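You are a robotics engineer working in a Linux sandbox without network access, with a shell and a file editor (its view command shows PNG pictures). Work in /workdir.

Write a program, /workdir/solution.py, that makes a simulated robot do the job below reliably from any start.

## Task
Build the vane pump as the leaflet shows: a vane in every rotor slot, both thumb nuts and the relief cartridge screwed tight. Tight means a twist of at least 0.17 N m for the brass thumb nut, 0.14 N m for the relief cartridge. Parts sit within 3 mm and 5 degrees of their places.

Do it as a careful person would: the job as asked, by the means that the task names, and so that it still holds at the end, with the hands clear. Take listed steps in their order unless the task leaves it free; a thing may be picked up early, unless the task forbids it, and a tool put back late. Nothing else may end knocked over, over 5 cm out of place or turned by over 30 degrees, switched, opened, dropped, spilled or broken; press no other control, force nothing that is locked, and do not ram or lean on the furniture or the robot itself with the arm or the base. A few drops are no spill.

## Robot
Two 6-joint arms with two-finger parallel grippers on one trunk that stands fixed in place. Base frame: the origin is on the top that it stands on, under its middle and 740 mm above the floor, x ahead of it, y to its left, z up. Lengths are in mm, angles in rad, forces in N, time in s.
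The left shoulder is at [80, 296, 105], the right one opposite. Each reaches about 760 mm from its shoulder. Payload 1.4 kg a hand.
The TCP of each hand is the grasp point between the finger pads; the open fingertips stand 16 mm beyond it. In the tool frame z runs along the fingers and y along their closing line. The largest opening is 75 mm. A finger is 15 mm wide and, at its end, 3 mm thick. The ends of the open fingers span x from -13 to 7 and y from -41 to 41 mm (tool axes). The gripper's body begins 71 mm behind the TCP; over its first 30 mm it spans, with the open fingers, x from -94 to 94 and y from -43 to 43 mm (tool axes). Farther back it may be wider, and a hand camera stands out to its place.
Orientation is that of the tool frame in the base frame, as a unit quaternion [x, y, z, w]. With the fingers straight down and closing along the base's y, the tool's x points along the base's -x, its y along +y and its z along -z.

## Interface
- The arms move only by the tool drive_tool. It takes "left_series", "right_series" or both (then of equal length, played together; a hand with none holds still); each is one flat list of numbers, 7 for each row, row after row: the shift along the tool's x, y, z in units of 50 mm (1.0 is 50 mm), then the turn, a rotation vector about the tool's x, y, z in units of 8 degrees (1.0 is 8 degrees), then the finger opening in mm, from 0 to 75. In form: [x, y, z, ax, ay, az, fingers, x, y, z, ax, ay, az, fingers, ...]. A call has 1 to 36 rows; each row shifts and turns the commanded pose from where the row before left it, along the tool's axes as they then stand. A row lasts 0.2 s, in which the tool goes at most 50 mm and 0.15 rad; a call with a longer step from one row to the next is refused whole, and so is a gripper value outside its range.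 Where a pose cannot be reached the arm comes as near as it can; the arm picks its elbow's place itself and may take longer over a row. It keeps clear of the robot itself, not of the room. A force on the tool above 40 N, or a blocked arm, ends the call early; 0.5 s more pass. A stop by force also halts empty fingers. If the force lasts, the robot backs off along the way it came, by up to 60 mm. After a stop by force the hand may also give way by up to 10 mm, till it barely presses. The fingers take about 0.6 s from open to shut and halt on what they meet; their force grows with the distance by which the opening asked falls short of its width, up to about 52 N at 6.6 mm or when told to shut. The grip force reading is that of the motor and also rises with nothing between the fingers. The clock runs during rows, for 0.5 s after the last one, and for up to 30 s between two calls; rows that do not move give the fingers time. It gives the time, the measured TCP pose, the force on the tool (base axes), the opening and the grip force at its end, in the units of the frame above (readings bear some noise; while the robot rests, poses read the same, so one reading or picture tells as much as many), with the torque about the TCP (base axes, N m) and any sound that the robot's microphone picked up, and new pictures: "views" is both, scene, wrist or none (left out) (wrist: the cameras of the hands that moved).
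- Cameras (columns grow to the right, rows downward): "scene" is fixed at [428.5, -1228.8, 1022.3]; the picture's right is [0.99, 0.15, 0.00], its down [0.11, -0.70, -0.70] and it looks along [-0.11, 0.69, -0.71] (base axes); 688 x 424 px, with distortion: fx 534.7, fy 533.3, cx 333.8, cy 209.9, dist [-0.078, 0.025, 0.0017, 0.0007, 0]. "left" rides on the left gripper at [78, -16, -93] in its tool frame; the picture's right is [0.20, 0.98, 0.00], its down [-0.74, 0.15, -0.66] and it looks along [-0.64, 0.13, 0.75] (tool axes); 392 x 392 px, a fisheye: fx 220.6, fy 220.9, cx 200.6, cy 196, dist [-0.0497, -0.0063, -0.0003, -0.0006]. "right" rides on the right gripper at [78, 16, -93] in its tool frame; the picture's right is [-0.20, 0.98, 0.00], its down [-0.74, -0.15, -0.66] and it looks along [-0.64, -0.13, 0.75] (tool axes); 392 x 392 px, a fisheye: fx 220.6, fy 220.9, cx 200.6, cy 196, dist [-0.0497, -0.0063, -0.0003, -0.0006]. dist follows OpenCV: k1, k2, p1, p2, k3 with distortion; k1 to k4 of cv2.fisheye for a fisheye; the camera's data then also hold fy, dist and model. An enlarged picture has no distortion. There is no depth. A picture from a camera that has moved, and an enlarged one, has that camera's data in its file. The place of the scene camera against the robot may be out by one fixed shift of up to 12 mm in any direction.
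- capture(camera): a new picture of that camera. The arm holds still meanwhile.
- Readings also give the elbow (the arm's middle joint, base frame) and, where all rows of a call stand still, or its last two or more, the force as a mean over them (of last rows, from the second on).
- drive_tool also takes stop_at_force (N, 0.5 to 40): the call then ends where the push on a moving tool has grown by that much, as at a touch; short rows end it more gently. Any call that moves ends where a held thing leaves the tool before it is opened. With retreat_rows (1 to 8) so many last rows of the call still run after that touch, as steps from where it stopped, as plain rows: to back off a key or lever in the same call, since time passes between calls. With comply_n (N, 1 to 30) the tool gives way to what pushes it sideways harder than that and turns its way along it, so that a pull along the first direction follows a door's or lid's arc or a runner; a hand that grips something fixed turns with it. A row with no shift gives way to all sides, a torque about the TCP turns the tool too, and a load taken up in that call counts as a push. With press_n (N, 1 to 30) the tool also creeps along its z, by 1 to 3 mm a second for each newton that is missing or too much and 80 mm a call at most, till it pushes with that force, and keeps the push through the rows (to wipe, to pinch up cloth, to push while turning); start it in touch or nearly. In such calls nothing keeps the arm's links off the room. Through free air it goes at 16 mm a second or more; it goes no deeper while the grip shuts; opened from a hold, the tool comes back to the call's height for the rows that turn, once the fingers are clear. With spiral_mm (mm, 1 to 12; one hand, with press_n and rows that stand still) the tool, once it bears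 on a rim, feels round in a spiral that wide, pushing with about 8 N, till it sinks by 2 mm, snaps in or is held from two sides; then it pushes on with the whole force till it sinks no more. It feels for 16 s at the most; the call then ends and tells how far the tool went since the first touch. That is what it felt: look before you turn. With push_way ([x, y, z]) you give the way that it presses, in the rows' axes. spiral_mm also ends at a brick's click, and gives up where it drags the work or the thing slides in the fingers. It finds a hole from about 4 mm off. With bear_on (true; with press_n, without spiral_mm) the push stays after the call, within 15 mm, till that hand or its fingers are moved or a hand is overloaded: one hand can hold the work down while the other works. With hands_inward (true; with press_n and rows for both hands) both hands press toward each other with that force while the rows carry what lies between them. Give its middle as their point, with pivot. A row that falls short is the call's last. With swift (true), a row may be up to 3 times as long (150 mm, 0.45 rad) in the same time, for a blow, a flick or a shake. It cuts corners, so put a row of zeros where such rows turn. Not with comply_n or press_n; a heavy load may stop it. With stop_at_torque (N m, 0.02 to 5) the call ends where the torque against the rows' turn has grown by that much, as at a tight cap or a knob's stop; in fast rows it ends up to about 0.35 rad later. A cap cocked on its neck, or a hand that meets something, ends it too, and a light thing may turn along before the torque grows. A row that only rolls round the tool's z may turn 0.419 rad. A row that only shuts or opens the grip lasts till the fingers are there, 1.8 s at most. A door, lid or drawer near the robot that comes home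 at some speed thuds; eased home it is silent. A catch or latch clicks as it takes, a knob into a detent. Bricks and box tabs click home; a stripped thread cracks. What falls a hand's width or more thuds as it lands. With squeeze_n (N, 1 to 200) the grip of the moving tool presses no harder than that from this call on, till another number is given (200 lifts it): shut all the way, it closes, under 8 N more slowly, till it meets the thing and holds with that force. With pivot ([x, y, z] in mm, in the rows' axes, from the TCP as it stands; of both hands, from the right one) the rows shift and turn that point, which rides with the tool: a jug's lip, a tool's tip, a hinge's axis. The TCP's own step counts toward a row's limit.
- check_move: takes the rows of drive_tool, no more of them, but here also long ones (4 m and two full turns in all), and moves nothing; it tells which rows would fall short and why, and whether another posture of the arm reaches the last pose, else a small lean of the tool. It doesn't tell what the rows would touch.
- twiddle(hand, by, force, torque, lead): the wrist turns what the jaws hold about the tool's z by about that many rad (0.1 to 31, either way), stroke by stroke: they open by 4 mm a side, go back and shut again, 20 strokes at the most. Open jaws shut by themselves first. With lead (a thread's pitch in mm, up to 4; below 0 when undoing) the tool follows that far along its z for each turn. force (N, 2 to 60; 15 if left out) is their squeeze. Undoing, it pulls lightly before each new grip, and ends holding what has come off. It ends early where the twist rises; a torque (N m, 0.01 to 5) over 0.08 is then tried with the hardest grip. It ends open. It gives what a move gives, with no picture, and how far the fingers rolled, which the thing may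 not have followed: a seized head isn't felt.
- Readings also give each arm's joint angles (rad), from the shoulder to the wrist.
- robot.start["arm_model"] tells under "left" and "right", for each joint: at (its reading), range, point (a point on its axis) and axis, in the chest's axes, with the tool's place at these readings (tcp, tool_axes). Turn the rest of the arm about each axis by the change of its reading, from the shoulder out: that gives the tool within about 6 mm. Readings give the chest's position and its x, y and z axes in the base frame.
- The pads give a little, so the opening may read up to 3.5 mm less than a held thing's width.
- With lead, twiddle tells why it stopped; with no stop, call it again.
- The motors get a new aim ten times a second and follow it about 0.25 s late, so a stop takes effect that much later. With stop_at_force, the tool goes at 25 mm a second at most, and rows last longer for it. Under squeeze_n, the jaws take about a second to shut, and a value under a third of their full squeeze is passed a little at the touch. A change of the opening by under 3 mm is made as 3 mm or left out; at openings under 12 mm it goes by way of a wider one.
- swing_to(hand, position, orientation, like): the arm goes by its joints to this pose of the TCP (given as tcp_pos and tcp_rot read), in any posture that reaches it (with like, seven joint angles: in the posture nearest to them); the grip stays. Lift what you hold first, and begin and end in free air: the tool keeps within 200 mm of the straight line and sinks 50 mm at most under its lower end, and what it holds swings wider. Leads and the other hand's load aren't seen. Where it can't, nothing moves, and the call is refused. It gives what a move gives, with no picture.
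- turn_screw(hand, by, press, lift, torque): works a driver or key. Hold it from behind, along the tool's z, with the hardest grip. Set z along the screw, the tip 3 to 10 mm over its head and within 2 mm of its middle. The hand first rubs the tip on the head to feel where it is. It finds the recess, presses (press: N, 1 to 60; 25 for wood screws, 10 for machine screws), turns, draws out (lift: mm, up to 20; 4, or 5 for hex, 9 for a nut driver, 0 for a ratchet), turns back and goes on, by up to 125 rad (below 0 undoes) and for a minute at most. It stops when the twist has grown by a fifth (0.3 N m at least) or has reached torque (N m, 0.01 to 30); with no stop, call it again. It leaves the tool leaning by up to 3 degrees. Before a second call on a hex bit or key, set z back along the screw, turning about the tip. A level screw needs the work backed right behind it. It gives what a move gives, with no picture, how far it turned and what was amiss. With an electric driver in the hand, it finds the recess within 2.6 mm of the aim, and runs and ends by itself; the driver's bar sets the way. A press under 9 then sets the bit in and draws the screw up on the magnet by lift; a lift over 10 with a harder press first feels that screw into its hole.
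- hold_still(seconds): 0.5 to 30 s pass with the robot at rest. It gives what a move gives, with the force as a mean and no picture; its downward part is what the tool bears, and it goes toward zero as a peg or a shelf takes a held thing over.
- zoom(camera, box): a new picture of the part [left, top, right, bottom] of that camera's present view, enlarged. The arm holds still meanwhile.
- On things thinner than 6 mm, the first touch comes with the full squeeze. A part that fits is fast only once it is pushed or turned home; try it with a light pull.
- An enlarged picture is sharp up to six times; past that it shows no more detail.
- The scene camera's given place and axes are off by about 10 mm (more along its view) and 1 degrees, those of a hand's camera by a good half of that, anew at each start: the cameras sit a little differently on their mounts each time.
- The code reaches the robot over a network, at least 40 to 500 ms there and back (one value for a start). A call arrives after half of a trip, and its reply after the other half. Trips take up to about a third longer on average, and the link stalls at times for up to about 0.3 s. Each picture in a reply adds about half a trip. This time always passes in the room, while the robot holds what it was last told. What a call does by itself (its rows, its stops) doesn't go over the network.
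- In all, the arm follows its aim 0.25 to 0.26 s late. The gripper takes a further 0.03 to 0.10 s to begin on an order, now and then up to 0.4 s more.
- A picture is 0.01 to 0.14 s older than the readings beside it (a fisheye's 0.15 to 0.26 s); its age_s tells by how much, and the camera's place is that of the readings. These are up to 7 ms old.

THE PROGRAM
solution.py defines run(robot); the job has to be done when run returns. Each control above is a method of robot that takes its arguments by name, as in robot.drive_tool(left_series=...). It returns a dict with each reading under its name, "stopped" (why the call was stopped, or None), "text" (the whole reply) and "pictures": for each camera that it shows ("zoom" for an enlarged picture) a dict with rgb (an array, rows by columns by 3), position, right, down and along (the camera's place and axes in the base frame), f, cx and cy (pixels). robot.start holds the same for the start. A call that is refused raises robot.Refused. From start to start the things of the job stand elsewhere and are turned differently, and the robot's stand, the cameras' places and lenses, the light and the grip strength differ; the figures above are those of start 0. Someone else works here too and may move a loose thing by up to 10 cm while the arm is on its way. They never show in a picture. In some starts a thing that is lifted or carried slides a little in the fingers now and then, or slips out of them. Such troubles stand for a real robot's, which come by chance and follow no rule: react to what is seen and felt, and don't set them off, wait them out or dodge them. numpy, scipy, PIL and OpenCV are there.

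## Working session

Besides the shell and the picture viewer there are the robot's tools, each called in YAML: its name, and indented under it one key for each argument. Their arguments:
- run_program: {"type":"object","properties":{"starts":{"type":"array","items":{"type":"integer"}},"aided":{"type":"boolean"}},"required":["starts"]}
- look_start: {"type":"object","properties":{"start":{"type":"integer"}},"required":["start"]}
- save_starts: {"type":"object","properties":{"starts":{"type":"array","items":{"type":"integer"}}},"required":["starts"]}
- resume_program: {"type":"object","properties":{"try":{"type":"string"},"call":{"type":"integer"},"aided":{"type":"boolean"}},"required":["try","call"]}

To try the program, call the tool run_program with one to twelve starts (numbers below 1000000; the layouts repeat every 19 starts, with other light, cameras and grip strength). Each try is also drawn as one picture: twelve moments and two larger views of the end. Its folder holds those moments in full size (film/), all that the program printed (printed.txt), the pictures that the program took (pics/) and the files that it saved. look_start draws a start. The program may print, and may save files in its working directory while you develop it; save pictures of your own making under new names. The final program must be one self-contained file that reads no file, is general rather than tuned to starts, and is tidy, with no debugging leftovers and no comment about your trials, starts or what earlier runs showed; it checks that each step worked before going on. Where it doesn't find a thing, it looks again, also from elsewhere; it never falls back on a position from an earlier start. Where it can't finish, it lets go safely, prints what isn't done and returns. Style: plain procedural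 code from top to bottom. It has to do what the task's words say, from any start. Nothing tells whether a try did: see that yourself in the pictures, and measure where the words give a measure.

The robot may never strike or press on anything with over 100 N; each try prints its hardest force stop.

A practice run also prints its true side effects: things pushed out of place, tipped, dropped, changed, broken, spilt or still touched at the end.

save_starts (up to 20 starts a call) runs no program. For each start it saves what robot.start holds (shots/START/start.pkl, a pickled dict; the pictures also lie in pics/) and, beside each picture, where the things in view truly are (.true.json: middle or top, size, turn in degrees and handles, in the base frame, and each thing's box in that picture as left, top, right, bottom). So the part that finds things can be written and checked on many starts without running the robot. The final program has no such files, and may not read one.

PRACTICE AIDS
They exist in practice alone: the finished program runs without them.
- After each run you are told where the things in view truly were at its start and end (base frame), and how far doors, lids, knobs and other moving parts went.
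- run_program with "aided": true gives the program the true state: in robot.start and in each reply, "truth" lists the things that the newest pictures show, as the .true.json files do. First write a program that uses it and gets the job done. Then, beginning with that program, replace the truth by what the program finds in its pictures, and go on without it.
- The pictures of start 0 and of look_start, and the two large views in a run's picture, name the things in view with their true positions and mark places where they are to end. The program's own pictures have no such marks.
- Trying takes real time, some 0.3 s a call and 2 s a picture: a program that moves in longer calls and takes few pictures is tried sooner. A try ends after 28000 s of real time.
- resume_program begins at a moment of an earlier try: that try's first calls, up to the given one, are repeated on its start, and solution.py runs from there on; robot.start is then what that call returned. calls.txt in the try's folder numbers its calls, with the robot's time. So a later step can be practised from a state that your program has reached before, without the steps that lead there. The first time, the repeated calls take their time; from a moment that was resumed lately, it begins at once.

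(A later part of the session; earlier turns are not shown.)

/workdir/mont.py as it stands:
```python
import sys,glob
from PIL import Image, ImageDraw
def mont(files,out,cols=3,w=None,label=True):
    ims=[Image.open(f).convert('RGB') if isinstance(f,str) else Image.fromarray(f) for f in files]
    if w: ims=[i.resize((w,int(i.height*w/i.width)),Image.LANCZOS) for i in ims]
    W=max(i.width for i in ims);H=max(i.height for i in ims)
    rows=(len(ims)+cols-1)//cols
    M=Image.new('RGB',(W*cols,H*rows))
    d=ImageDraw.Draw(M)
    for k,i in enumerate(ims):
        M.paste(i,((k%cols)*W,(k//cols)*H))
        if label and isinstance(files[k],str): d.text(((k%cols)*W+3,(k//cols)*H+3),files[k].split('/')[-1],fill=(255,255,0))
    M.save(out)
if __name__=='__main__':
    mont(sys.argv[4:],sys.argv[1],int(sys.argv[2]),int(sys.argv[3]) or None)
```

run_program:
  starts: [1]
  aided: true

```text
start 1: the program ran to its end; ended at 66 s after 85 calls; force stops 0; side effects: none; picture: runs/004_start1/film.png
truly, at the start (base frame, mm): bronze port plate middle [317.0, 173.0, 4.0], turned -5.0 degrees; cam ring middle [424.0, 68.0, 12.0], turned -161.0 degrees; slotted rotor middle [189.0, -61.0, 12.0], turned 152.0 degrees; pump vane middle [211.0, -313.0, 16.0], turned -1.0 degrees; pump vane middle [211.0, -353.0, 16.0], turned -1.0 degrees; pump vane middle [210.0, -393.0, 16.0], turned -1.0 degrees; pump vane middle [210.0, -433.0, 16.0], turned -1.0 degrees; pump vane middle [251.0, -313.0, 16.0], turned -1.0 degrees; pump vane middle [251.0, -353.0, 16.0], turned -1.0 degrees; pump vane middle [250.0, -393.0, 16.0], turned -1.0 degrees; pump vane middle [250.0, -433.0, 16.0], turned -1.0 degrees; clear pump cover middle [345.0, 316.0, 6.0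], turned -149.0 degrees; brass thumb nut middle [219.0, -157.0, 7.0], turned 33.0 degrees; brass thumb nut middle [380.0, -145.0, 7.0], turned 39.0 degrees; relief cartridge middle [397.0, -297.0, 13.0], turned 148.0 degrees; vane holder middle [230.0, -373.0, 6.0], turned -91.0 degrees
truly, at the end (base frame, mm): bronze port plate middle [317.0, 173.0, 4.0], turned -5.0 degrees; cam ring middle [424.0, 68.0, 12.0], turned -161.0 degrees; slotted rotor middle [189.0, -61.0, 12.0], turned 152.0 degrees; pump vane middle [211.0, -313.0, 16.0], turned -1.0 degrees; pump vane middle [211.0, -353.0, 16.0], turned -1.0 degrees; pump vane middle [210.0, -393.0, 16.0], turned -1.0 degrees; pump vane middle [210.0, -433.0, 16.0], turned -1.0 degrees; pump vane middle [251.0, -313.0, 16.0], turned -1.0 degrees; pump vane middle [251.0, -353.0, 16.0], turned -1.0 degrees; pump vane middle [250.0, -393.0, 16.0], turned -1.0 degrees; pump vane middle [250.0, -433.0, 16.0], turned -1.0 degrees; clear pump cover middle [345.0, 316.0, 6.0], turned -149.0 degrees; brass thumb nut middle [219.0, -157.0, 7.0], turned 33.0 degrees; brass thumb nut middle [380.0, -145.0, 7.0], turned 39.0 degrees; relief cartridge middle [397.0, -297.0, 13.0], turned 148.0 degrees; vane holder middle [230.0, -373.0, 6.0], turned -91.0 degrees
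]
right_elbow: [109.1, -267.0, 365.8]
right joints allow a turn about the tool's z of: [1.396, -2.793]
chest position: [0.0, -0.0, 105.1]
chest axes: [[1.0, 0.0, 0.0], [0.0, 1.0, 0.0], [0.0, 0.0, 1.0]]
{'stopped': None, 'text': 'every row is in reach', 'every row is in reach': '', 'truth': [{'name': 'bronze port plate', 'centre': [317.0, 173.0, 4.0], 'size': [100.0, 60.0, 8.0], 'yaw': -5.0, 'tilt': 0, 'foot_top_z': [0.0, 8.0]}, {'name': 'cam ring', 'centre': [424.0, 68.0, 12.0], 'size': [100.0, 60.0, 24.0], 'yaw': -161.0, 'tilt': 0, 'foot_top_z': [0.0, 24.0]}, {'name': 'slotted rotor', 'centre': [189.0, -61.0, 12.0], 'size': [42.0, 42.0, 24.0], 'yaw': 152.0, 'tilt': 0, 'foot_top_z': [0.0, 24.0]}, {'name': 'pump vane', 'centre': [211.0, -313.0, 16.0], 'size': [11.0, 4.0, 24.0], 'yaw': -1.0, 'tilt': 0, 'foot_top_z': [4.0, 28.0]}, {'name': 'pump vane', 'centre': [211.0, -353.0, 16.0], 'size': [11.0, 4.0, 24.0], 'yaw': -1.0, 'tilt': 0, 'foot_top_z': [4.0, 28.0]}, {'name': 'pump vane', 'centre': [210.0, -393.0, 16.0], 'size': [11.0, 4.0, 24.0], 'yaw': -1.0, 'tilt': 0, 'foot_top_z': [4.0, 28.0]}, {'name': 'pump vane', 'centre': [210.0, -433.0, 16.0], 'size': [11.0, 4.0, 24.0], 'yaw': -1.0, 'tilt': 0, 'foot_top_z': [4.0, 28.0]}, {'name': 'pump vane', 'centre': [251.0, -313.0, 16.0], 'size': [11.0, 4.0, 24.0], 'yaw': -1.0, 'tilt': 0, 'foot_top_z': [4.0, 28.0]}, {'name': 'pump vane', 'centre': [251.0, -353.0, 16.0], 'size': [11.0, 4.0, 24.0], 'yaw': -1.0, 'tilt': 0, 'foot_top_z': [4.0, 28.0]}, {'name': 'pump vane', 'centre': [250.0, -393.0, 16.0], 'size': [11.0, 4.0, 24.0], 'yaw': -1.0, 'tilt': 0, 'foot_top_z': [4.0, 28.0]}, {'name': 'pump vane', 'centre': [250.0, -433.0, 16.0], 'size': [11.0, 4.0, 24.0], 'yaw': -1.0, 'tilt': 0, 'foot_top_z': [4.0, 28.0]}, {'name': 'clear pump cover',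 'centre': [345.0, 316.0, 6.0], 'size': [100.0, 60.0, 12.0], 'yaw': -149.0, 'tilt': 0, 'foot_top_z': [0.0, 12.0]}, {'name': 'brass thumb nut', 'centre': [219.0, -157.0, 7.0], 'size': [25.0, 25.0, 13.0], 'yaw': 33.0, 'tilt': 0, 'foot_top_z': [0.0, 13.0]}, {'name': 'brass thumb nut', 'centre': [380.0, -145.0, 7.0], 'size': [25.0, 25.0, 13.0], 'yaw': 39.0, 'tilt': 0, 'foot_top_z': [0.0, 13.0]}, {'name': 'relief cartridge', 'centre': [397.0, -297.0, 13.0], 'size': [26.0, 26.0, 42.0], 'yaw': 148.0, 'tilt': 90, 'foot_top_z': [0.0, 26.0]}, {'name': 'vane holder', 'centre': [230.0, -373.0, 6.0], 'size': [160.0, 70.0, 12.0], 'yaw': -91.0, 'tilt': 0, 'foot_top_z': [0.0, 12.0]}], 'pictures': {}}
```

```bash
cd /workdir; cut -c1-260 runs/004*/printed.txt; ls runs/004*/pics;  python3 mont.py v/a.png 3 560 $(ls runs/004*/pics/*.png | tail -n +4)
```

```text
zero t 0.8 p [ 186.4 -629.5  117.8] cmd [ 186.7 -629.3  117.8] dp [-0.3 -0.2  0. ] dR [-0.11  0.    0.12] q [-1.089, 0.387, 0.0, 1.391, 1.365, 1.583, -1.072] F [-0.2, 0.0, 0.4] None real 1.0
clock: 0.8
left_tcp_pos: [398.1, 294.3, 104.5]
left_tcp_rot: [-0.003, 1.0, -0.006, -0.005]
left_contact_force: [0.3, -0.8, 0.6]
left_mean force: [0.18, 0.02, -0.33]
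left_ft_torque: [-0.02, -0.03, -0.01]
left_width: 75.1
left_gripper_force: 0.0
left_joint angles: [0.009, 0.44, 0.0, 1.368, 1.344, 1.559, 0.014]
left_elbow: [191.8, 298.9, 343.9]
right_tcp_pos: [186.4, -629.5, 117.8]
right_tcp_rot: [0.008, 1.0, -0.003, -0.005]
right_contact_force: [-0.2, 0.0, 0.4]
right_mean force: [-0.1, 0.08, 0.01]
right_ft_torque: [-0.01, -0.01, 0.02]
right_width: 75.1
right_gripper_force: 0.1
right_joint angles: [-1.089, 0.387, 0.0, 1.391, 1.365, 1.583, -1.072]
right_elbow: [115.0, -406.2, 349.0]
right joints allow a turn about the tool's z of: [3.316, -0.873]
chest position: [0.0, -0.0, 105.1]
chest axes: [[1.0, 0.0, 0.0], [0.0, 1.0, 0.0], [0.0, 0.0, 1.0]]
dict_keys(['stopped', 'text', 'clock', 'left_tcp_pos', 'left_tcp_rot', 'left_contact_force', 'left_mean force', 'left_ft_torque', 'left_width', 'left_gripper_force', 'left_joint angles', 'left_elbow', 'right_tcp_pos', 'right_tcp_rot', 'right_contact_force', 'r
zero t 1.5 p [ 186.4 -629.5  117.8] cmd [ 186.7 -629.3  117.8] dp [-0.3 -0.2  0. ] dR [-0.11  0.    0.12] q [-1.089, 0.387, 0.0, 1.391, 1.365, 1.583, -1.072] F [0.3, 0.2, 0.5] None real 1.7
a t 3.9 p [ 272.9 -419.8  171.8] cmd [ 300. -350.  200.] dp [-27.1 -69.8 -28.2] dR [0.69 1.26 0.57] q [-0.436, 0.079, 0.0, 1.562, 1.527, 1.569, -0.447] F [-1.2, -0.2, -3.1] None real 4.2
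b t 6.5 p [ 267.5 -134.4  126.2] cmd [300. -60. 150.] dp [-32.5 -74.4 -23.8] dR [-0.23  1.03  1.15] q [0.581, 0.127, 0.0, 1.689, 1.342, 1.564, 0.56] F [-3.5, -2.9, -2.6] None real 9.6
hold t 8.2 p [ 268.3 -133.2  126.2] cmd [300. -60. 150.] dp [-31.7 -73.2 -23.8] dR [-0.23  0.8   0.11] q [0.581, 0.127, 0.0, 1.688, 1.34, 1.566, 0.579] F [-3.7, -2.5, -2.8] None real 11.0
ax0 1 t 8.9 p [ 269.8 -132.2  127.4] cmd [301. -60. 150.] dp [-31.2 -72.2 -22.6] dR [0.   0.46 0.11] q [0.581, 0.129, 0.0, 1.681, 1.34, 1.566, 0.579] F [-3.9, -2.7, -2.8] None real 11.7
ax0 1 t 9.7 p [ 270.3 -131.9  126.5] cmd [302. -60. 150.] dp [-31.7 -71.9 -23.5] dR [-0.11  0.57  0.11] q [0.581, 0.134, 0.0, 1.677, 1.34, 1.566, 0.579] F [-4.2, -3.4, -1.7] None real 12.4
ax0 1 t 10.5 p [ 271.2 -131.5  127.1] cmd [303. -60. 150.] dp [-31.8 -71.5 -22.9] dR [0.   0.46 0.11] q [0.581, 0.136, 0.0, 1.674, 1.34, 1.566, 0.579] F [-4.2, -2.7, -1.9] None real 13.0
ax0 1 t 11.2 p [ 273.1 -130.9  127.5] cmd [304. -60. 150.] dp [-30.9 -70.9 -22.5] dR [0.   0.34 0.  ] q [0.579, 0.14, 0.0, 1.667, 1.34, 1.566, 0.579] F [-4.3, -3.5, -2.5] None real 13.7
ax0 1 t 12.0 p [ 274.4 -130.6  127.7] cmd [305. -60. 150.] dp [-30.6 -70.6 -22.3] dR [0.11 0.34 0.  ] q [0.578, 0.143, 0.0, 1.662, 1.34, 1.566, 0.578] F [-4.6, -2.7, -3.6] None real 14.6
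ax0 1 t 12.8 p [ 274.5 -130.6  127.7] cmd [306. -60. 150.] dp [-31.5 -70.6 -22.3] dR [0.11 0.34 0.  ] q [0.578, 0.145, 0.0, 1.662, 1.34, 1.566, 0.578] F [-4.4, -2.6, -2.5] None real 16.1
ax0 1 t 13.6 p [ 275.1 -130.3  126.7] cmd [307. -60. 150.] dp [-31.9 -70.3 -23.3] dR [ 0.    0.46 -0.11] q [0.578, 0.15, 0.0, 1.658, 1.34, 1.566, 0.578] F [-4.3, -2.7, -3.0] None real 16.9
ax0 1 t 14.3 p [ 277.3 -129.3  128. ] cmd [308. -60. 150.] dp [-30.7 -69.3 -22. ] dR [ 0.23  0.23 -0.11] q [0.576, 0.154, 0.0, 1.649, 1.34, 1.566, 0.578] F [-5.0, -2.4, -2.3] None real 17.7
ax0 -1 t 15.1 p [ 277.3 -128.9  128.1] cmd [307. -60. 150.] dp [-29.7 -68.9 -21.9] dR [ 0.23  0.23 -0.11] q [0.578, 0.154, 0.0, 1.649, 1.34, 1.566, 0.578] F [-3.7, -2.0, -0.7] None real 18.3
ax0 -1 t 15.9 p [ 277.3 -128.8  128.1] cmd [306. -60. 150.] dp [-28.7 -68.8 -21.9] dR [ 0.23  0.23 -0.11] q [0.578, 0.154, 0.0, 1.649, 1.34, 1.566, 0.578] F [-1.5, -2.1, -0.9] None real 19.0
ax0 -1 t 16.7 p [ 277.  -128.4  128.1] cmd [305. -60. 150.] dp [-28.  -68.4 -21.9] dR [0.23 0.23 0.  ] q [0.579, 0.154, 0.0, 1.649, 1.34, 1.566, 0.579] F [-1.0, -0.8, -0.7] None real 19.6
ax0 -1 t 17.5 p [ 276.7 -128.   128.1] cmd [304. -60. 150.] dp [-27.3 -68.  -21.9] dR [0.23 0.23 0.11] q [0.581, 0.154, 0.0, 1.649, 1.34, 1.566, 0.579] F [0.5, -0.5, 0.4] None real 20.2
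ax0 -1 t 18.2 p [ 276.7 -128.   128.1] cmd [303. -60. 150.] dp [-26.3 -68.  -21.9] dR [0.23 0.23 0.11] q [0.581, 0.154, 0.0, 1.649, 1.34, 1.566, 0.579] F [-0.1, -0.4, -0.5] None real 21.8
ax0 -1 t 19.0 p [ 276.6 -128.   128.1] cmd [302. -60. 150.] dp [-25.4 -68.  -21.9] dR [0.23 0.23 0.11] q [0.581, 0.152, 0.0, 1.649, 1.34, 1.566, 0.579] F [1.9, 1.6, 1.0] None real 22.6
ax0 -1 t 19.8 p [ 276.6 -127.7  128.1] cmd [301. -60. 150.] dp [-24.4 -67.7 -21.9] dR [0.23 0.11 0.11] q [0.581, 0.152, 0.0, 1.649, 1.34, 1.566, 0.581] F [3.6, 0.2, 1.4] None real 23.4
ax0 -1 t 20.6 p [ 275.7 -128.2  127.4] cmd [300. -60. 150.] dp [-24.3 -68.2 -22.6] dR [0.11 0.34 0.  ] q [0.583, 0.152, 0.0, 1.653, 1.34, 1.566, 0.583] F [3.9, 0.6, 0.7] None real 24.2
ax0 -1 t 21.3 p [ 274.8 -128.7  126.9] cmd [299. -60. 150.] dp [-24.2 -68.7 -23.1] dR [ 0.    0.46 -0.11] q [0.583, 0.152, 0.0, 1.656, 1.34, 1.566, 0.583] F [3.7, 0.8, 0.9] None real 25.0
ax0 -1 t 22.1 p [ 273.7 -129.1  125.6] cmd [298. -60. 150.] dp [-24.3 -69.1 -24.4] dR [-0.11  0.69 -0.11] q [0.583, 0.152, 0.0, 1.662, 1.34, 1.566, 0.585] F [5.1, 1.6, 2.1] None real 25.6
ax0 -1 t 22.9 p [ 273.3 -128.8  125.7] cmd [297. -60. 150.] dp [-23.7 -68.8 -24.3] dR [-0.23  0.69 -0.11] q [0.585, 0.152, 0.0, 1.662, 1.34, 1.566, 0.585] F [4.0, 0.8, 1.5] None real 26.5
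ax0 -1 t 23.7 p [ 272.5 -127.4  125.7] cmd [296. -60. 150.] dp [-23.5 -67.4 -24.3] dR [-0.23  0.69  0.  ] q [0.59, 0.152, 0.0, 1.662, 1.34, 1.566, 0.59] F [4.2, 2.5, 1.7] None real 28.0
ax0 1 t 24.4 p [ 272.5 -127.5  125.5] cmd [297. -60. 150.] dp [-24.5 -67.5 -24.5] dR [-0.23  0.69  0.  ] q [0.59, 0.152, 0.0, 1.663, 1.34, 1.566, 0.59] F [4.1, 2.7, 2.1] None real 28.9
ax0 1 t 25.2 p [ 272.5 -127.6  125.5] cmd [298. -60. 150.] dp [-25.5 -67.6 -24.5] dR [-0.23  0.8   0.  ] q [0.59, 0.152, 0.0, 1.663, 1.34, 1.566, 0.59] F [3.0, 1.2, 1.0] None real 29.5
ax0 1 t 26.0 p [ 272.5 -127.7  125.4] cmd [299. -60. 150.] dp [-26.5 -67.7 -24.6] dR [-0.23  0.8   0.  ] q [0.59, 0.152, 0.0, 1.663, 1.34, 1.566, 0.59] F [1.3, 0.4, -0.1] None real 30.2
ax0 1 t 26.8 p [ 272.6 -127.9  125.5] cmd [300. -60. 150.] dp [-27.4 -67.9 -24.5] dR [-0.23  0.8  -0.11] q [0.588, 0.152, 0.0, 1.663, 1.34, 1.566, 0.59] F [0.1, -0.2, -1.4] None real 31.1
ax1 1 t 27.5 p [ 272.4 -127.6  125.5] cmd [300. -59. 150.] dp [-27.6 -68.6 -24.5] dR [-0.23  0.8  -0.11] q [0.588, 0.152, 0.0, 1.663, 1.34, 1.566, 0.59] F [-0.5, -0.3, -0.1] None real 32.0
ax1 1 t 28.3 p [ 272.3 -127.4  125.5] cmd [300. -58. 150.] dp [-27.7 -69.4 -24.5] dR [-0.23  0.8   0.  ] q [0.59, 0.152, 0.0, 1.662, 1.34, 1.566, 0.59] F [-0.7, -1.4, -1.7] None real 32.9
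ax1 1 t 29.1 p [ 272.3 -127.2  125.4] cmd [300. -57. 150.] dp [-27.7 -70.2 -24.6] dR [-0.23  0.69  0.  ] q [0.59, 0.152, 0.0, 1.662, 1.34, 1.566, 0.59] F [0.6, -0.6, -0.2] None real 34.1
ax1 1 t 29.9 p [ 272.1 -126.9  125.7] cmd [300. -56. 150.] dp [-27.9 -70.9 -24.3] dR [-0.23  0.69  0.  ] q [0.592, 0.152, 0.0, 1.662, 1.34, 1.566, 0.592] F [0.1, -2.3, -0.8] None real 34.7
ax1 1 t 30.6 p [ 271.8 -126.4  125.8] cmd [300. -55. 150.] dp [-28.2 -71.4 -24.2] dR [-0.23  0.69  0.  ] q [0.593, 0.152, 0.0, 1.662, 1.34, 1.566, 0.595] F [-0.3, -2.2, -1.4] None real 35.5
ax1 1 t 31.4 p [ 271.5 -125.9  125.6] cmd [300. -54. 150.] dp [-28.5 -71.9 -24.4] dR [-0.23  0.69  0.  ] q [0.595, 0.152, 0.0, 1.662, 1.34, 1.566, 0.597] F [0.0, -2.0, -1.2] None real 36.4
ax1 1 t 32.2 p [ 271.1 -125.   125.6] cmd [300. -53. 150.] dp [-28.9 -72.  -24.4] dR [-0.23  0.69  0.  ] q [0.599, 0.152, 0.0, 1.662, 1.34, 1.566, 0.599] F [-1.6, -3.2, -1.6] None real 37.2
ax1 1 t 33.0 p [ 271.1 -123.9  126.4] cmd [300. -52. 150.] dp [-28.9 -71.9 -23.6] dR [-0.11  0.57  0.  ] q [0.602, 0.152, 0.0, 1.658, 1.34, 1.566, 0.602] F [-2.9, -3.8, -2.6] None real 38.0
ax1 -1 t 33.8 p [ 271.2 -123.9  126.5] cmd [300. -53. 150.] dp [-28.8 -70.9 -23.5] dR [-0.11  0.57 -0.11] q [0.602, 0.152, 0.0, 1.658, 1.34, 1.566, 0.602] F [-2.2, -3.0, -2.4] None real 38.9
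ax1 -1 t 34.5 p [ 271.2 -123.9  126.5] cmd [300. -54. 150.] dp [-28.8 -69.9 -23.5] dR [-0.11  0.57 -0.11] q [0.602, 0.152, 0.0, 1.658, 1.34, 1.566, 0.602] F [-1.7, -2.2, -1.8] None real 40.4
ax1 -1 t 35.3 p [ 271.5 -124.2  126.5] cmd [300. -55. 150.] dp [-28.5 -69.2 -23.5] dR [-0.11  0.46 -0.11] q [0.6, 0.152, 0.0, 1.658, 1.34, 1.567, 0.602] F [-1.6, -1.2, -1.0] None real 41.3
ax1 -1 t 36.1 p [ 271.7 -124.4  126.4] cmd [300. -56. 150.] dp [-28.3 -68.4 -23.6] dR [-0.11  0.46 -0.23] q [0.599, 0.152, 0.0, 1.658, 1.34, 1.567, 0.602] F [-0.2, -0.7, -0.8] None real 42.1
ax1 -1 t 36.9 p [ 271.9 -124.6  126.4] cmd [300. -57. 150.] dp [-28.1 -67.6 -23.6] dR [-0.11  0.46 -0.23] q [0.599, 0.152, 0.0, 1.658, 1.34, 1.567, 0.602] F [1.1, -0.8, 0.2] None real 42.9
ax1 -1 t 37.7 p [ 272.5 -125.   126.5] cmd [300. -58. 150.] dp [-27.5 -67.  -23.5] dR [-0.11  0.46 -0.34] q [0.597, 0.152, 0.0, 1.658, 1.34, 1.567, 0.602] F [-0.1, 0.8, -0.1] None real 43.7
ax1 -1 t 38.4 p [ 272.5 -125.1  126.5] cmd [300. -59. 150.] dp [-27.5 -66.1 -23.5] dR [-0.11  0.46 -0.34] q [0.595, 0.152, 0.0, 1.658, 1.34, 1.567, 0.602] F [0.6, 1.6, -0.3] None real 44.6
ax1 -1 t 39.2 p [ 272.5 -125.2  126.6] cmd [300. -60. 150.] dp [-27.5 -65.2 -23.4] dR [-0.11  0.46 -0.34] q [0.595, 0.152, 0.0, 1.658, 1.34, 1.567, 0.602] F [1.1, 2.2, 2.1] None real 45.6
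ax1 -1 t 40.0 p [ 272.7 -125.5  126.5] cmd [300. -61. 150.] dp [-27.3 -64.5 -23.5] dR [-0.11  0.57 -0.46] q [0.595, 0.152, 0.0, 1.658, 1.34, 1.567, 0.6] F [1.0, 2.9, 0.4] None real 47.2
ax1 -1 t 40.8 p [ 272.8 -126.   126.4] cmd [300. -62. 150.] dp [-27.2 -64.  -23.6] dR [-0.11  0.57 -0.46] q [0.593, 0.152, 0.0, 1.658, 1.34, 1.567, 0.6] F [2.9, 3.8, 2.1] None real 48.1
ax1 -1 t 41.5 p [ 273.3 -126.8  126.7] cmd [300. -63. 150.] dp [-26.7 -63.8 -23.3] dR [-0.11  0.57 -0.46] q [0.59, 0.15, 0.0, 1.658, 1.34, 1.567, 0.597] F [2.9, 3.3, 1.2] None real 49.0
ax1 -1 t 42.3 p [ 273.4 -127.7  126.2] cmd [300. -64. 150.] dp [-26.6 -63.7 -23.8] dR [-0.11  0.57 -0.46] q [0.586, 0.15, 0.0, 1.66, 1.34, 1.567, 0.593] F [2.6, 3.7, 1.4] None real 50.0
ax1 1 t 43.1 p [ 273.5 -128.   126.2] cmd [300. -63. 150.] dp [-26.5 -65.  -23.8] dR [-0.11  0.57 -0.46] q [0.586, 0.15, 0.0, 1.66, 1.34, 1.567, 0.593] F [2.6, 3.7, 1.9] None real 50.7
ax1 1 t 43.8 p [ 273.4 -127.9  126.1] cmd [300. -62. 150.] dp [-26.6 -65.9 -23.9] dR [-0.11  0.57 -0.46] q [0.586, 0.15, 0.0, 1.66, 1.34, 1.567, 0.593] F [3.3, 2.1, 1.4] None real 51.3
ax1 1 t 44.6 p [ 273.2 -127.6  126.1] cmd [300. -61. 150.] dp [-26.8 -66.6 -23.9] dR [-0.11  0.57 -0.34] q [0.588, 0.15, 0.0, 1.662, 1.34, 1.567, 0.593] F [3.4, 2.7, 1.5] None real 52.3
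ax1 1 t 45.4 p [ 273.  -127.4  126.1] cmd [300. -60. 150.] dp [-27.  -67.4 -23.9] dR [-0.11  0.57 -0.34] q [0.588, 0.15, 0.0, 1.662, 1.34, 1.567, 0.593] F [1.1, 1.2, 0.6] None real 53.8
ax2 1 t 46.2 p [ 273.1 -127.7  126.1] cmd [300. -60. 151.] dp [-26.9 -67.7 -24.9] dR [-0.23  0.57 -0.23] q [0.588, 0.15, 0.0, 1.662, 1.34, 1.567, 0.593] F [1.3, 0.6, 0.2] None real 54.6
ax2 1 t 46.9 p [ 272.8 -127.5  126.2] cmd [300. -60. 152.] dp [-27.2 -67.5 -25.8] dR [-0.23  0.57 -0.23] q [0.588, 0.15, 0.0, 1.66, 1.342, 1.567, 0.593] F [1.6, 0.4, -0.8] None real 55.3
ax2 1 t 47.7 p [ 272.6 -127.4  126.3] cmd [300. -60. 153.] dp [-27.4 -67.4 -26.7] dR [-0.23  0.69 -0.23] q [0.59, 0.15, 0.0, 1.66, 1.342, 1.567, 0.593] F [0.6, -0.3, -1.6] None real 56.0
ax2 1 t 48.5 p [ 272.2 -128.3  126.5] cmd [300. -60. 154.] dp [-27.8 -68.3 -27.5] dR [-0.23  0.8  -0.34] q [0.588, 0.15, 0.0, 1.66, 1.346, 1.567, 0.593] F [-1.2, -0.8, -1.9] None real 57.0
ax2 1 t 49.3 p [ 271.8 -128.1  126.6] cmd [300. -60. 155.] dp [-28.2 -68.1 -28.4] dR [-0.23  0.8  -0.23] q [0.59, 0.15, 0.0, 1.66, 1.346, 1.567, 0.593] F [-1.0, -0.7, -1.3] None real 57.7
ax2 1 t 50.0 p [ 271.2 -128.4  126.9] cmd [300. -60. 156.] dp [-28.8 -68.4 -29.1] dR [-0.34  1.03 -0.34] q [0.588, 0.15, 0.0, 1.658, 1.351, 1.567, 0.593] F [-1.6, -0.8, -3.0] None real 58.4
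ax2 1 t 50.8 p [ 271.6 -128.5  128.7] cmd [300. -60. 157.] dp [-28.4 -68.5 -28.3] dR [-0.34  0.92 -0.34] q [0.588, 0.15, 0.0, 1.651, 1.356, 1.567, 0.593] F [-1.3, -0.4, -3.5] None real 60.0
ax2 1 t 51.7 p [ 270.9 -128.7  128.9] cmd [300. -60. 158.] dp [-29.1 -68.7 -29.1] dR [-0.34  1.03 -0.23] q [0.59, 0.15, 0.0, 1.651, 1.36, 1.567, 0.593] F [-1.0, 0.0, -2.7] None real 60.7
ax2 -1 t 52.5 p [ 271.4 -128.8  129.4] cmd [300. -60. 157.] dp [-28.6 -68.8 -27.6] dR [-0.34  1.03 -0.34] q [0.588, 0.15, 0.0, 1.649, 1.36, 1.567, 0.593] F [-2.1, -1.2, -2.6] None real 61.4
ax2 -1 t 53.2 p [ 271.9 -128.6  129.5] cmd [300. -60. 156.] dp [-28.1 -68.6 -26.5] dR [-0.34  0.92 -0.34] q [0.588, 0.15, 0.0, 1.649, 1.36, 1.567, 0.593] F [-0.4, -1.0, -2.1] None real 62.1
ax2 -1 t 54.0 p [ 272.1 -128.6  129.5] cmd [300. -60. 155.] dp [-27.9 -68.6 -25.5] dR [-0.34  0.92 -0.34] q [0.588, 0.15, 0.0, 1.649, 1.358, 1.567, 0.593] F [-0.3, 0.2, -0.9] None real 62.9
ax2 -1 t 54.8 p [ 271.9 -128.1  129.5] cmd [300. -60. 154.] dp [-28.1 -68.1 -24.5] dR [-0.34  0.8  -0.23] q [0.59, 0.15, 0.0, 1.649, 1.358, 1.567, 0.593] F [0.7, 0.7, -0.3] None real 63.6
ax2 -1 t 55.6 p [ 272.  -128.1  129.5] cmd [300. -60. 153.] dp [-28.  -68.1 -23.5] dR [-0.34  0.8  -0.23] q [0.59, 0.15, 0.0, 1.649, 1.358, 1.567, 0.593] F [1.6, 1.1, -0.2] None real 64.2
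ax2 -1 t 56.4 p [ 272.2 -128.1  129.4] cmd [300. -60. 152.] dp [-27.8 -68.1 -22.6] dR [-0.34  0.8  -0.34] q [0.59, 0.15, 0.0, 1.649, 1.358, 1.567, 0.593] F [1.7, 1.0, 0.8] None real 65.9
ax2 -1 t 57.1 p [ 272.9 -127.6  129.1] cmd [300. -60. 151.] dp [-27.1 -67.6 -21.9] dR [-0.23  0.57 -0.34] q [0.588, 0.15, 0.0, 1.649, 1.353, 1.567, 0.593] F [1.8, 1.3, 1.7] None real 66.6
ax2 -1 t 57.9 p [ 272.8 -127.5  127.7] cmd [300. -60. 150.] dp [-27.2 -67.5 -22.3] dR [-0.23  0.57 -0.34] q [0.588, 0.15, 0.0, 1.655, 1.347, 1.567, 0.593] F [3.0, 1.6, 2.1] None real 67.4
ax2 -1 t 58.7 p [ 272.5 -127.4  126.9] cmd [300. -60. 149.] dp [-27.5 -67.4 -22.1] dR [-0.23  0.57 -0.23] q [0.59, 0.15, 0.0, 1.66, 1.342, 1.567, 0.593] F [3.4, 1.8, 1.6] None real 68.2
ax2 -1 t 59.5 p [ 272.8 -127.2  126.8] cmd [300. -60. 148.] dp [-27.2 -67.2 -21.2] dR [-0.11  0.46 -0.23] q [0.59, 0.15, 0.0, 1.66, 1.34, 1.567, 0.593] F [3.0, 2.5, 1.7] None real 69.1
ax2 -1 t 60.2 p [ 273.7 -127.7  125.8] cmd [300. -60. 147.] dp [-26.3 -67.7 -21.2] dR [-0.11  0.34 -0.34] q [0.588, 0.15, 0.0, 1.663, 1.335, 1.567, 0.593] F [2.6, 1.9, 2.4] None real 69.9
ax2 -1 t 61.0 p [ 273.4 -127.   124.4] cmd [300. -60. 146.] dp [-26.6 -67.  -21.6] dR [ 0.    0.34 -0.34] q [0.588, 0.15, 0.0, 1.669, 1.33, 1.567, 0.593] F [3.1, 1.6, 2.3] None real 70.6
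ax2 1 t 61.8 p [ 273.4 -126.8  124.4] cmd [300. -60. 147.] dp [-26.6 -66.8 -22.6] dR [ 0.    0.34 -0.23] q [0.59, 0.15, 0.0, 1.669, 1.33, 1.567, 0.593] F [1.7, 1.8, 1.2] None real 72.3
ax2 1 t 62.6 p [ 273.6 -127.3  124.4] cmd [300. -60. 148.] dp [-26.4 -67.3 -23.6] dR [-0.11  0.34 -0.34] q [0.588, 0.15, 0.0, 1.669, 1.33, 1.567, 0.593] F [0.5, 0.2, 0.1] None real 73.2
ax2 1 t 63.4 p [ 273.3 -127.2  124.5] cmd [300. -60. 149.] dp [-26.7 -67.2 -24.5] dR [-0.11  0.34 -0.34] q [0.588, 0.15, 0.0, 1.669, 1.332, 1.567, 0.593] F [1.3, 1.2, -0.6] None real 73.9
ax2 1 t 64.1 p [ 273.4 -127.5  124.5] cmd [300. -60. 150.] dp [-26.6 -67.5 -25.5] dR [-0.11  0.46 -0.34] q [0.588, 0.15, 0.0, 1.669, 1.332, 1.567, 0.593] F [0.6, 0.7, -1.1] None real 74.7
1.48 times; it has an f, cx and cy of its own (392, 392, 3) 76.03108549118042
0.41 times; it has an f, cx and cy of its own (392, 392, 3) 77.33675765991211
4.61 times; it has an f, cx and cy of its own (392, 392, 3) 78.20450830459595
shut t 65.9 p [ 272.9 -127.3  124.7] cmd [300. -60. 150.] dp [-27.1 -67.3 -25.3] dR [-0.11  0.46 -0.34] q [0.59, 0.15, 0.0, 1.667, 1.333, 1.567, 0.593] F [-0.9, -0.4, -1.3] None real 80.9
clock: 65.9
left_tcp_pos: [398.1, 294.4, 104.5]
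left_tcp_rot: [-0.003, 1.0, -0.006, -0.005]
left_contact_force: [0.7, 0.0, -0.1]
left_mean force: [-0.04, -0.08, 0.16]
left_ft_torque: [0.0, -0.02, -0.04]
left_width: 75.1
left_gripper_force: 0.1
left_joint angles: [0.009, 0.44, 0.0, 1.368, 1.344, 1.559, 0.014]
left_elbow: [193.0, 298.9, 343.9]
right_tcp_pos: [272.9, -127.3, 124.7]
right_tcp_rot: [0.003, 1.0, -0.001, -0.004]
right_contact_force: [-0.9, -0.4, -1.3]
right_mean force: [0.3, 0.32, -1.0]
right_ft_torque: [0.06, -0.03, 0.03]
right_width: 0.0
right_gripper_force: 40.6
right_joint angles: [0.59, 0.15, 0.0, 1.667, 1.333, 1.567, 0.593]
right_elbow: [109.1, -267.0, 365.8]
right joints allow a turn about the tool's z of: [1.396, -2.793]
chest position: [0.0, -0.0, 105.1]
chest axes: [[1.0, 0.0, 0.0], [0.0, 1.0, 0.0], [0.0, 0.0, 1.0]]
{'stopped': None, 'text': 'every row is in reach', 'every row is in reach': '', 'truth': [{'name': 'bronze port plate', 'centre': [317.0, 173.0, 4.0], 'size': [100.0, 60.0, 8.0], 'yaw': -5.0, 'tilt': 0, 'foot_top_z': [0.0, 8.0]}, {'name': 'cam ring', 'centre':
000_left.json
000_left.png
000_right.json
000_right.png
000_scene.json
000_scene.png
004_right.json
004_right.png
004_scene.json
004_scene.png
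088_zoom.json
088_zoom.png
089_zoom.json
089_zoom.png
090_zoom.json
090_zoom.png
091_right.json
091_right.png
091_scene.json
091_scene.png
092_zoom.json
092_zoom.png
093_zoom.json
093_zoom.png
094_zoom.json
094_zoom.png
```

View /workdir/v/a.png

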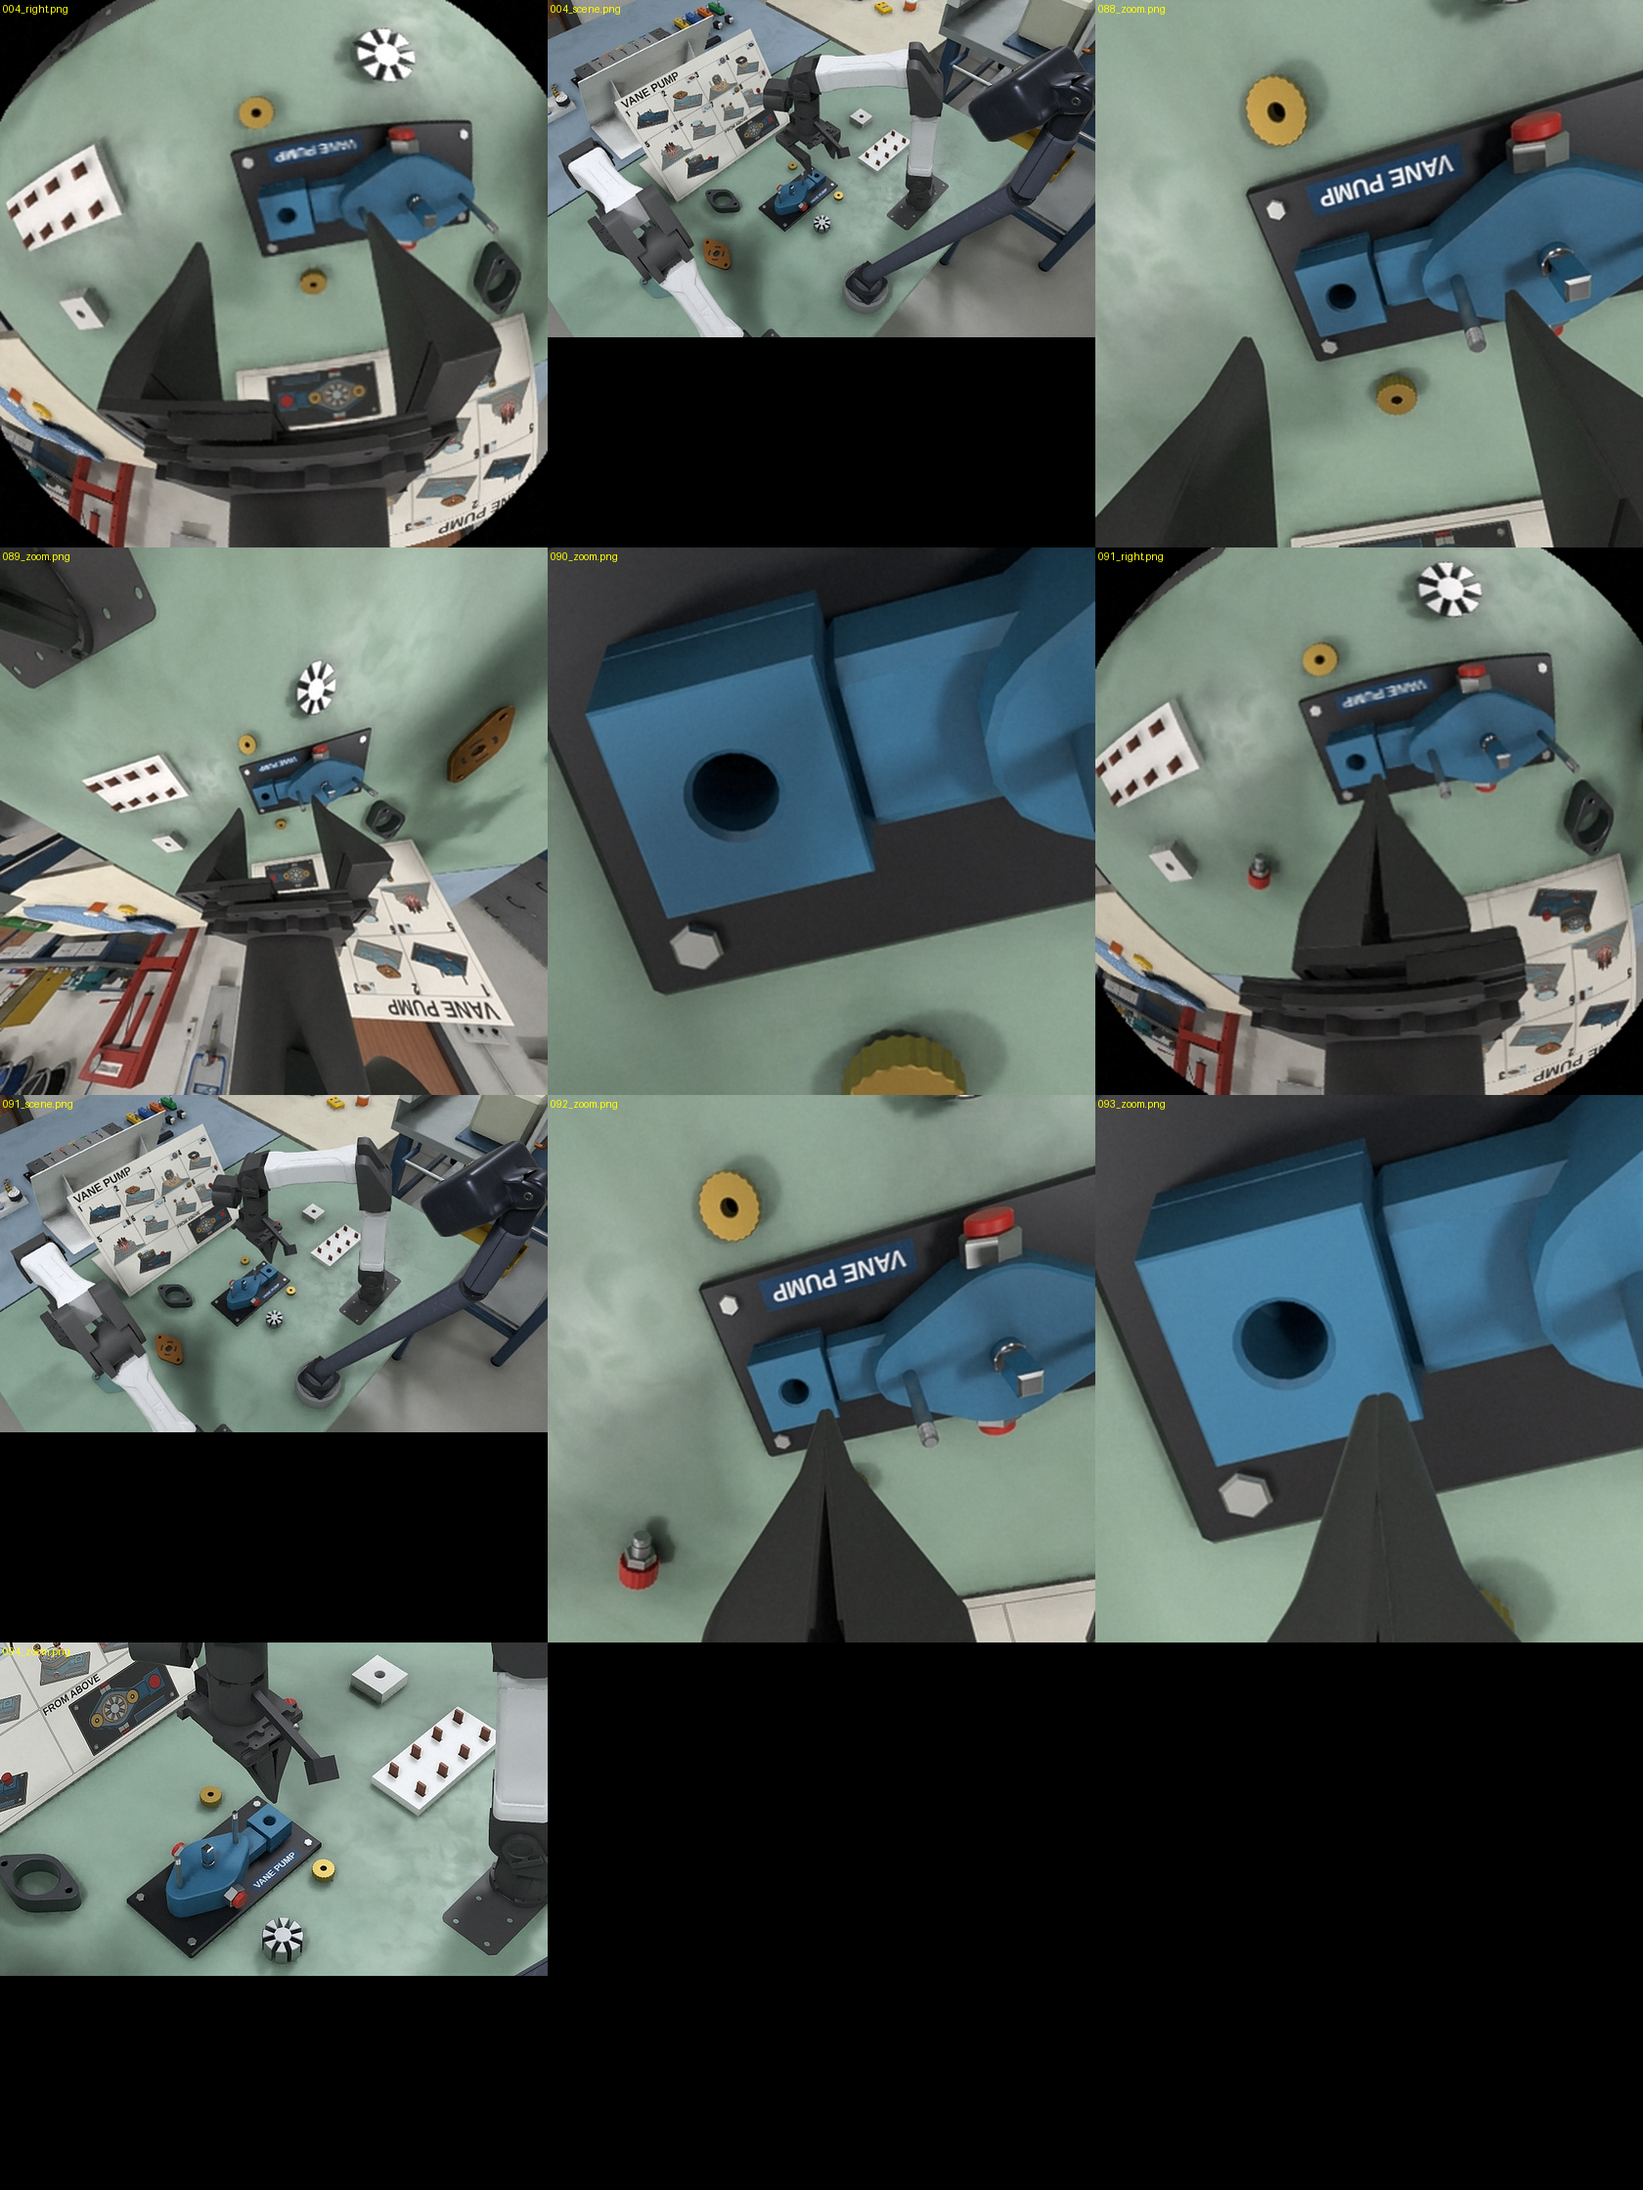

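```bash
cd /workdir; cat > solution.py <<'E'
import numpy as np, time, pickle, os, sys
from scipy.spatial.transform import Rotation as Rot
np.set_printoptions(precision=2,suppress=True,linewidth=200)
def run(robot):
    t0=time.time()
    r=robot.start
    c=r['pictures']['scene']
    def box(P,rad):
        d=np.array(P)-c['position']; z=d@c['along']
        u=c['cx']+c['f']*(d@c['right'])/z; v=c['cy']+c['f']*(d@c['down'])/z; s=c['f']*rad/z
        return [int(max(u-s,0)),int(max(v-s,0)),int(min(u+s,687)),int(min(v+s,423))]
    p=np.array(r['right_tcp_pos'])
    robot.zoom(camera='scene',box=box(p+[0,0,60],110))
    robot.drive_tool(right_series=[0,0,0,0,0,0,0])
    robot.zoom(camera='scene',box=box(p+[0,0,60],110))
    robot.drive_tool(right_series=[0,0,0,0,0,1,75]*11)
    robot.zoom(camera='scene',box=box(p+[0,0,60],110))
    robot.hold_still(seconds=20)
    print(os.getcwd(),os.listdir('.'),os.path.exists('/workdir/mont.py'),os.cpu_count(),t0,time.time()-t0)
E
```

```text
(no output)
```

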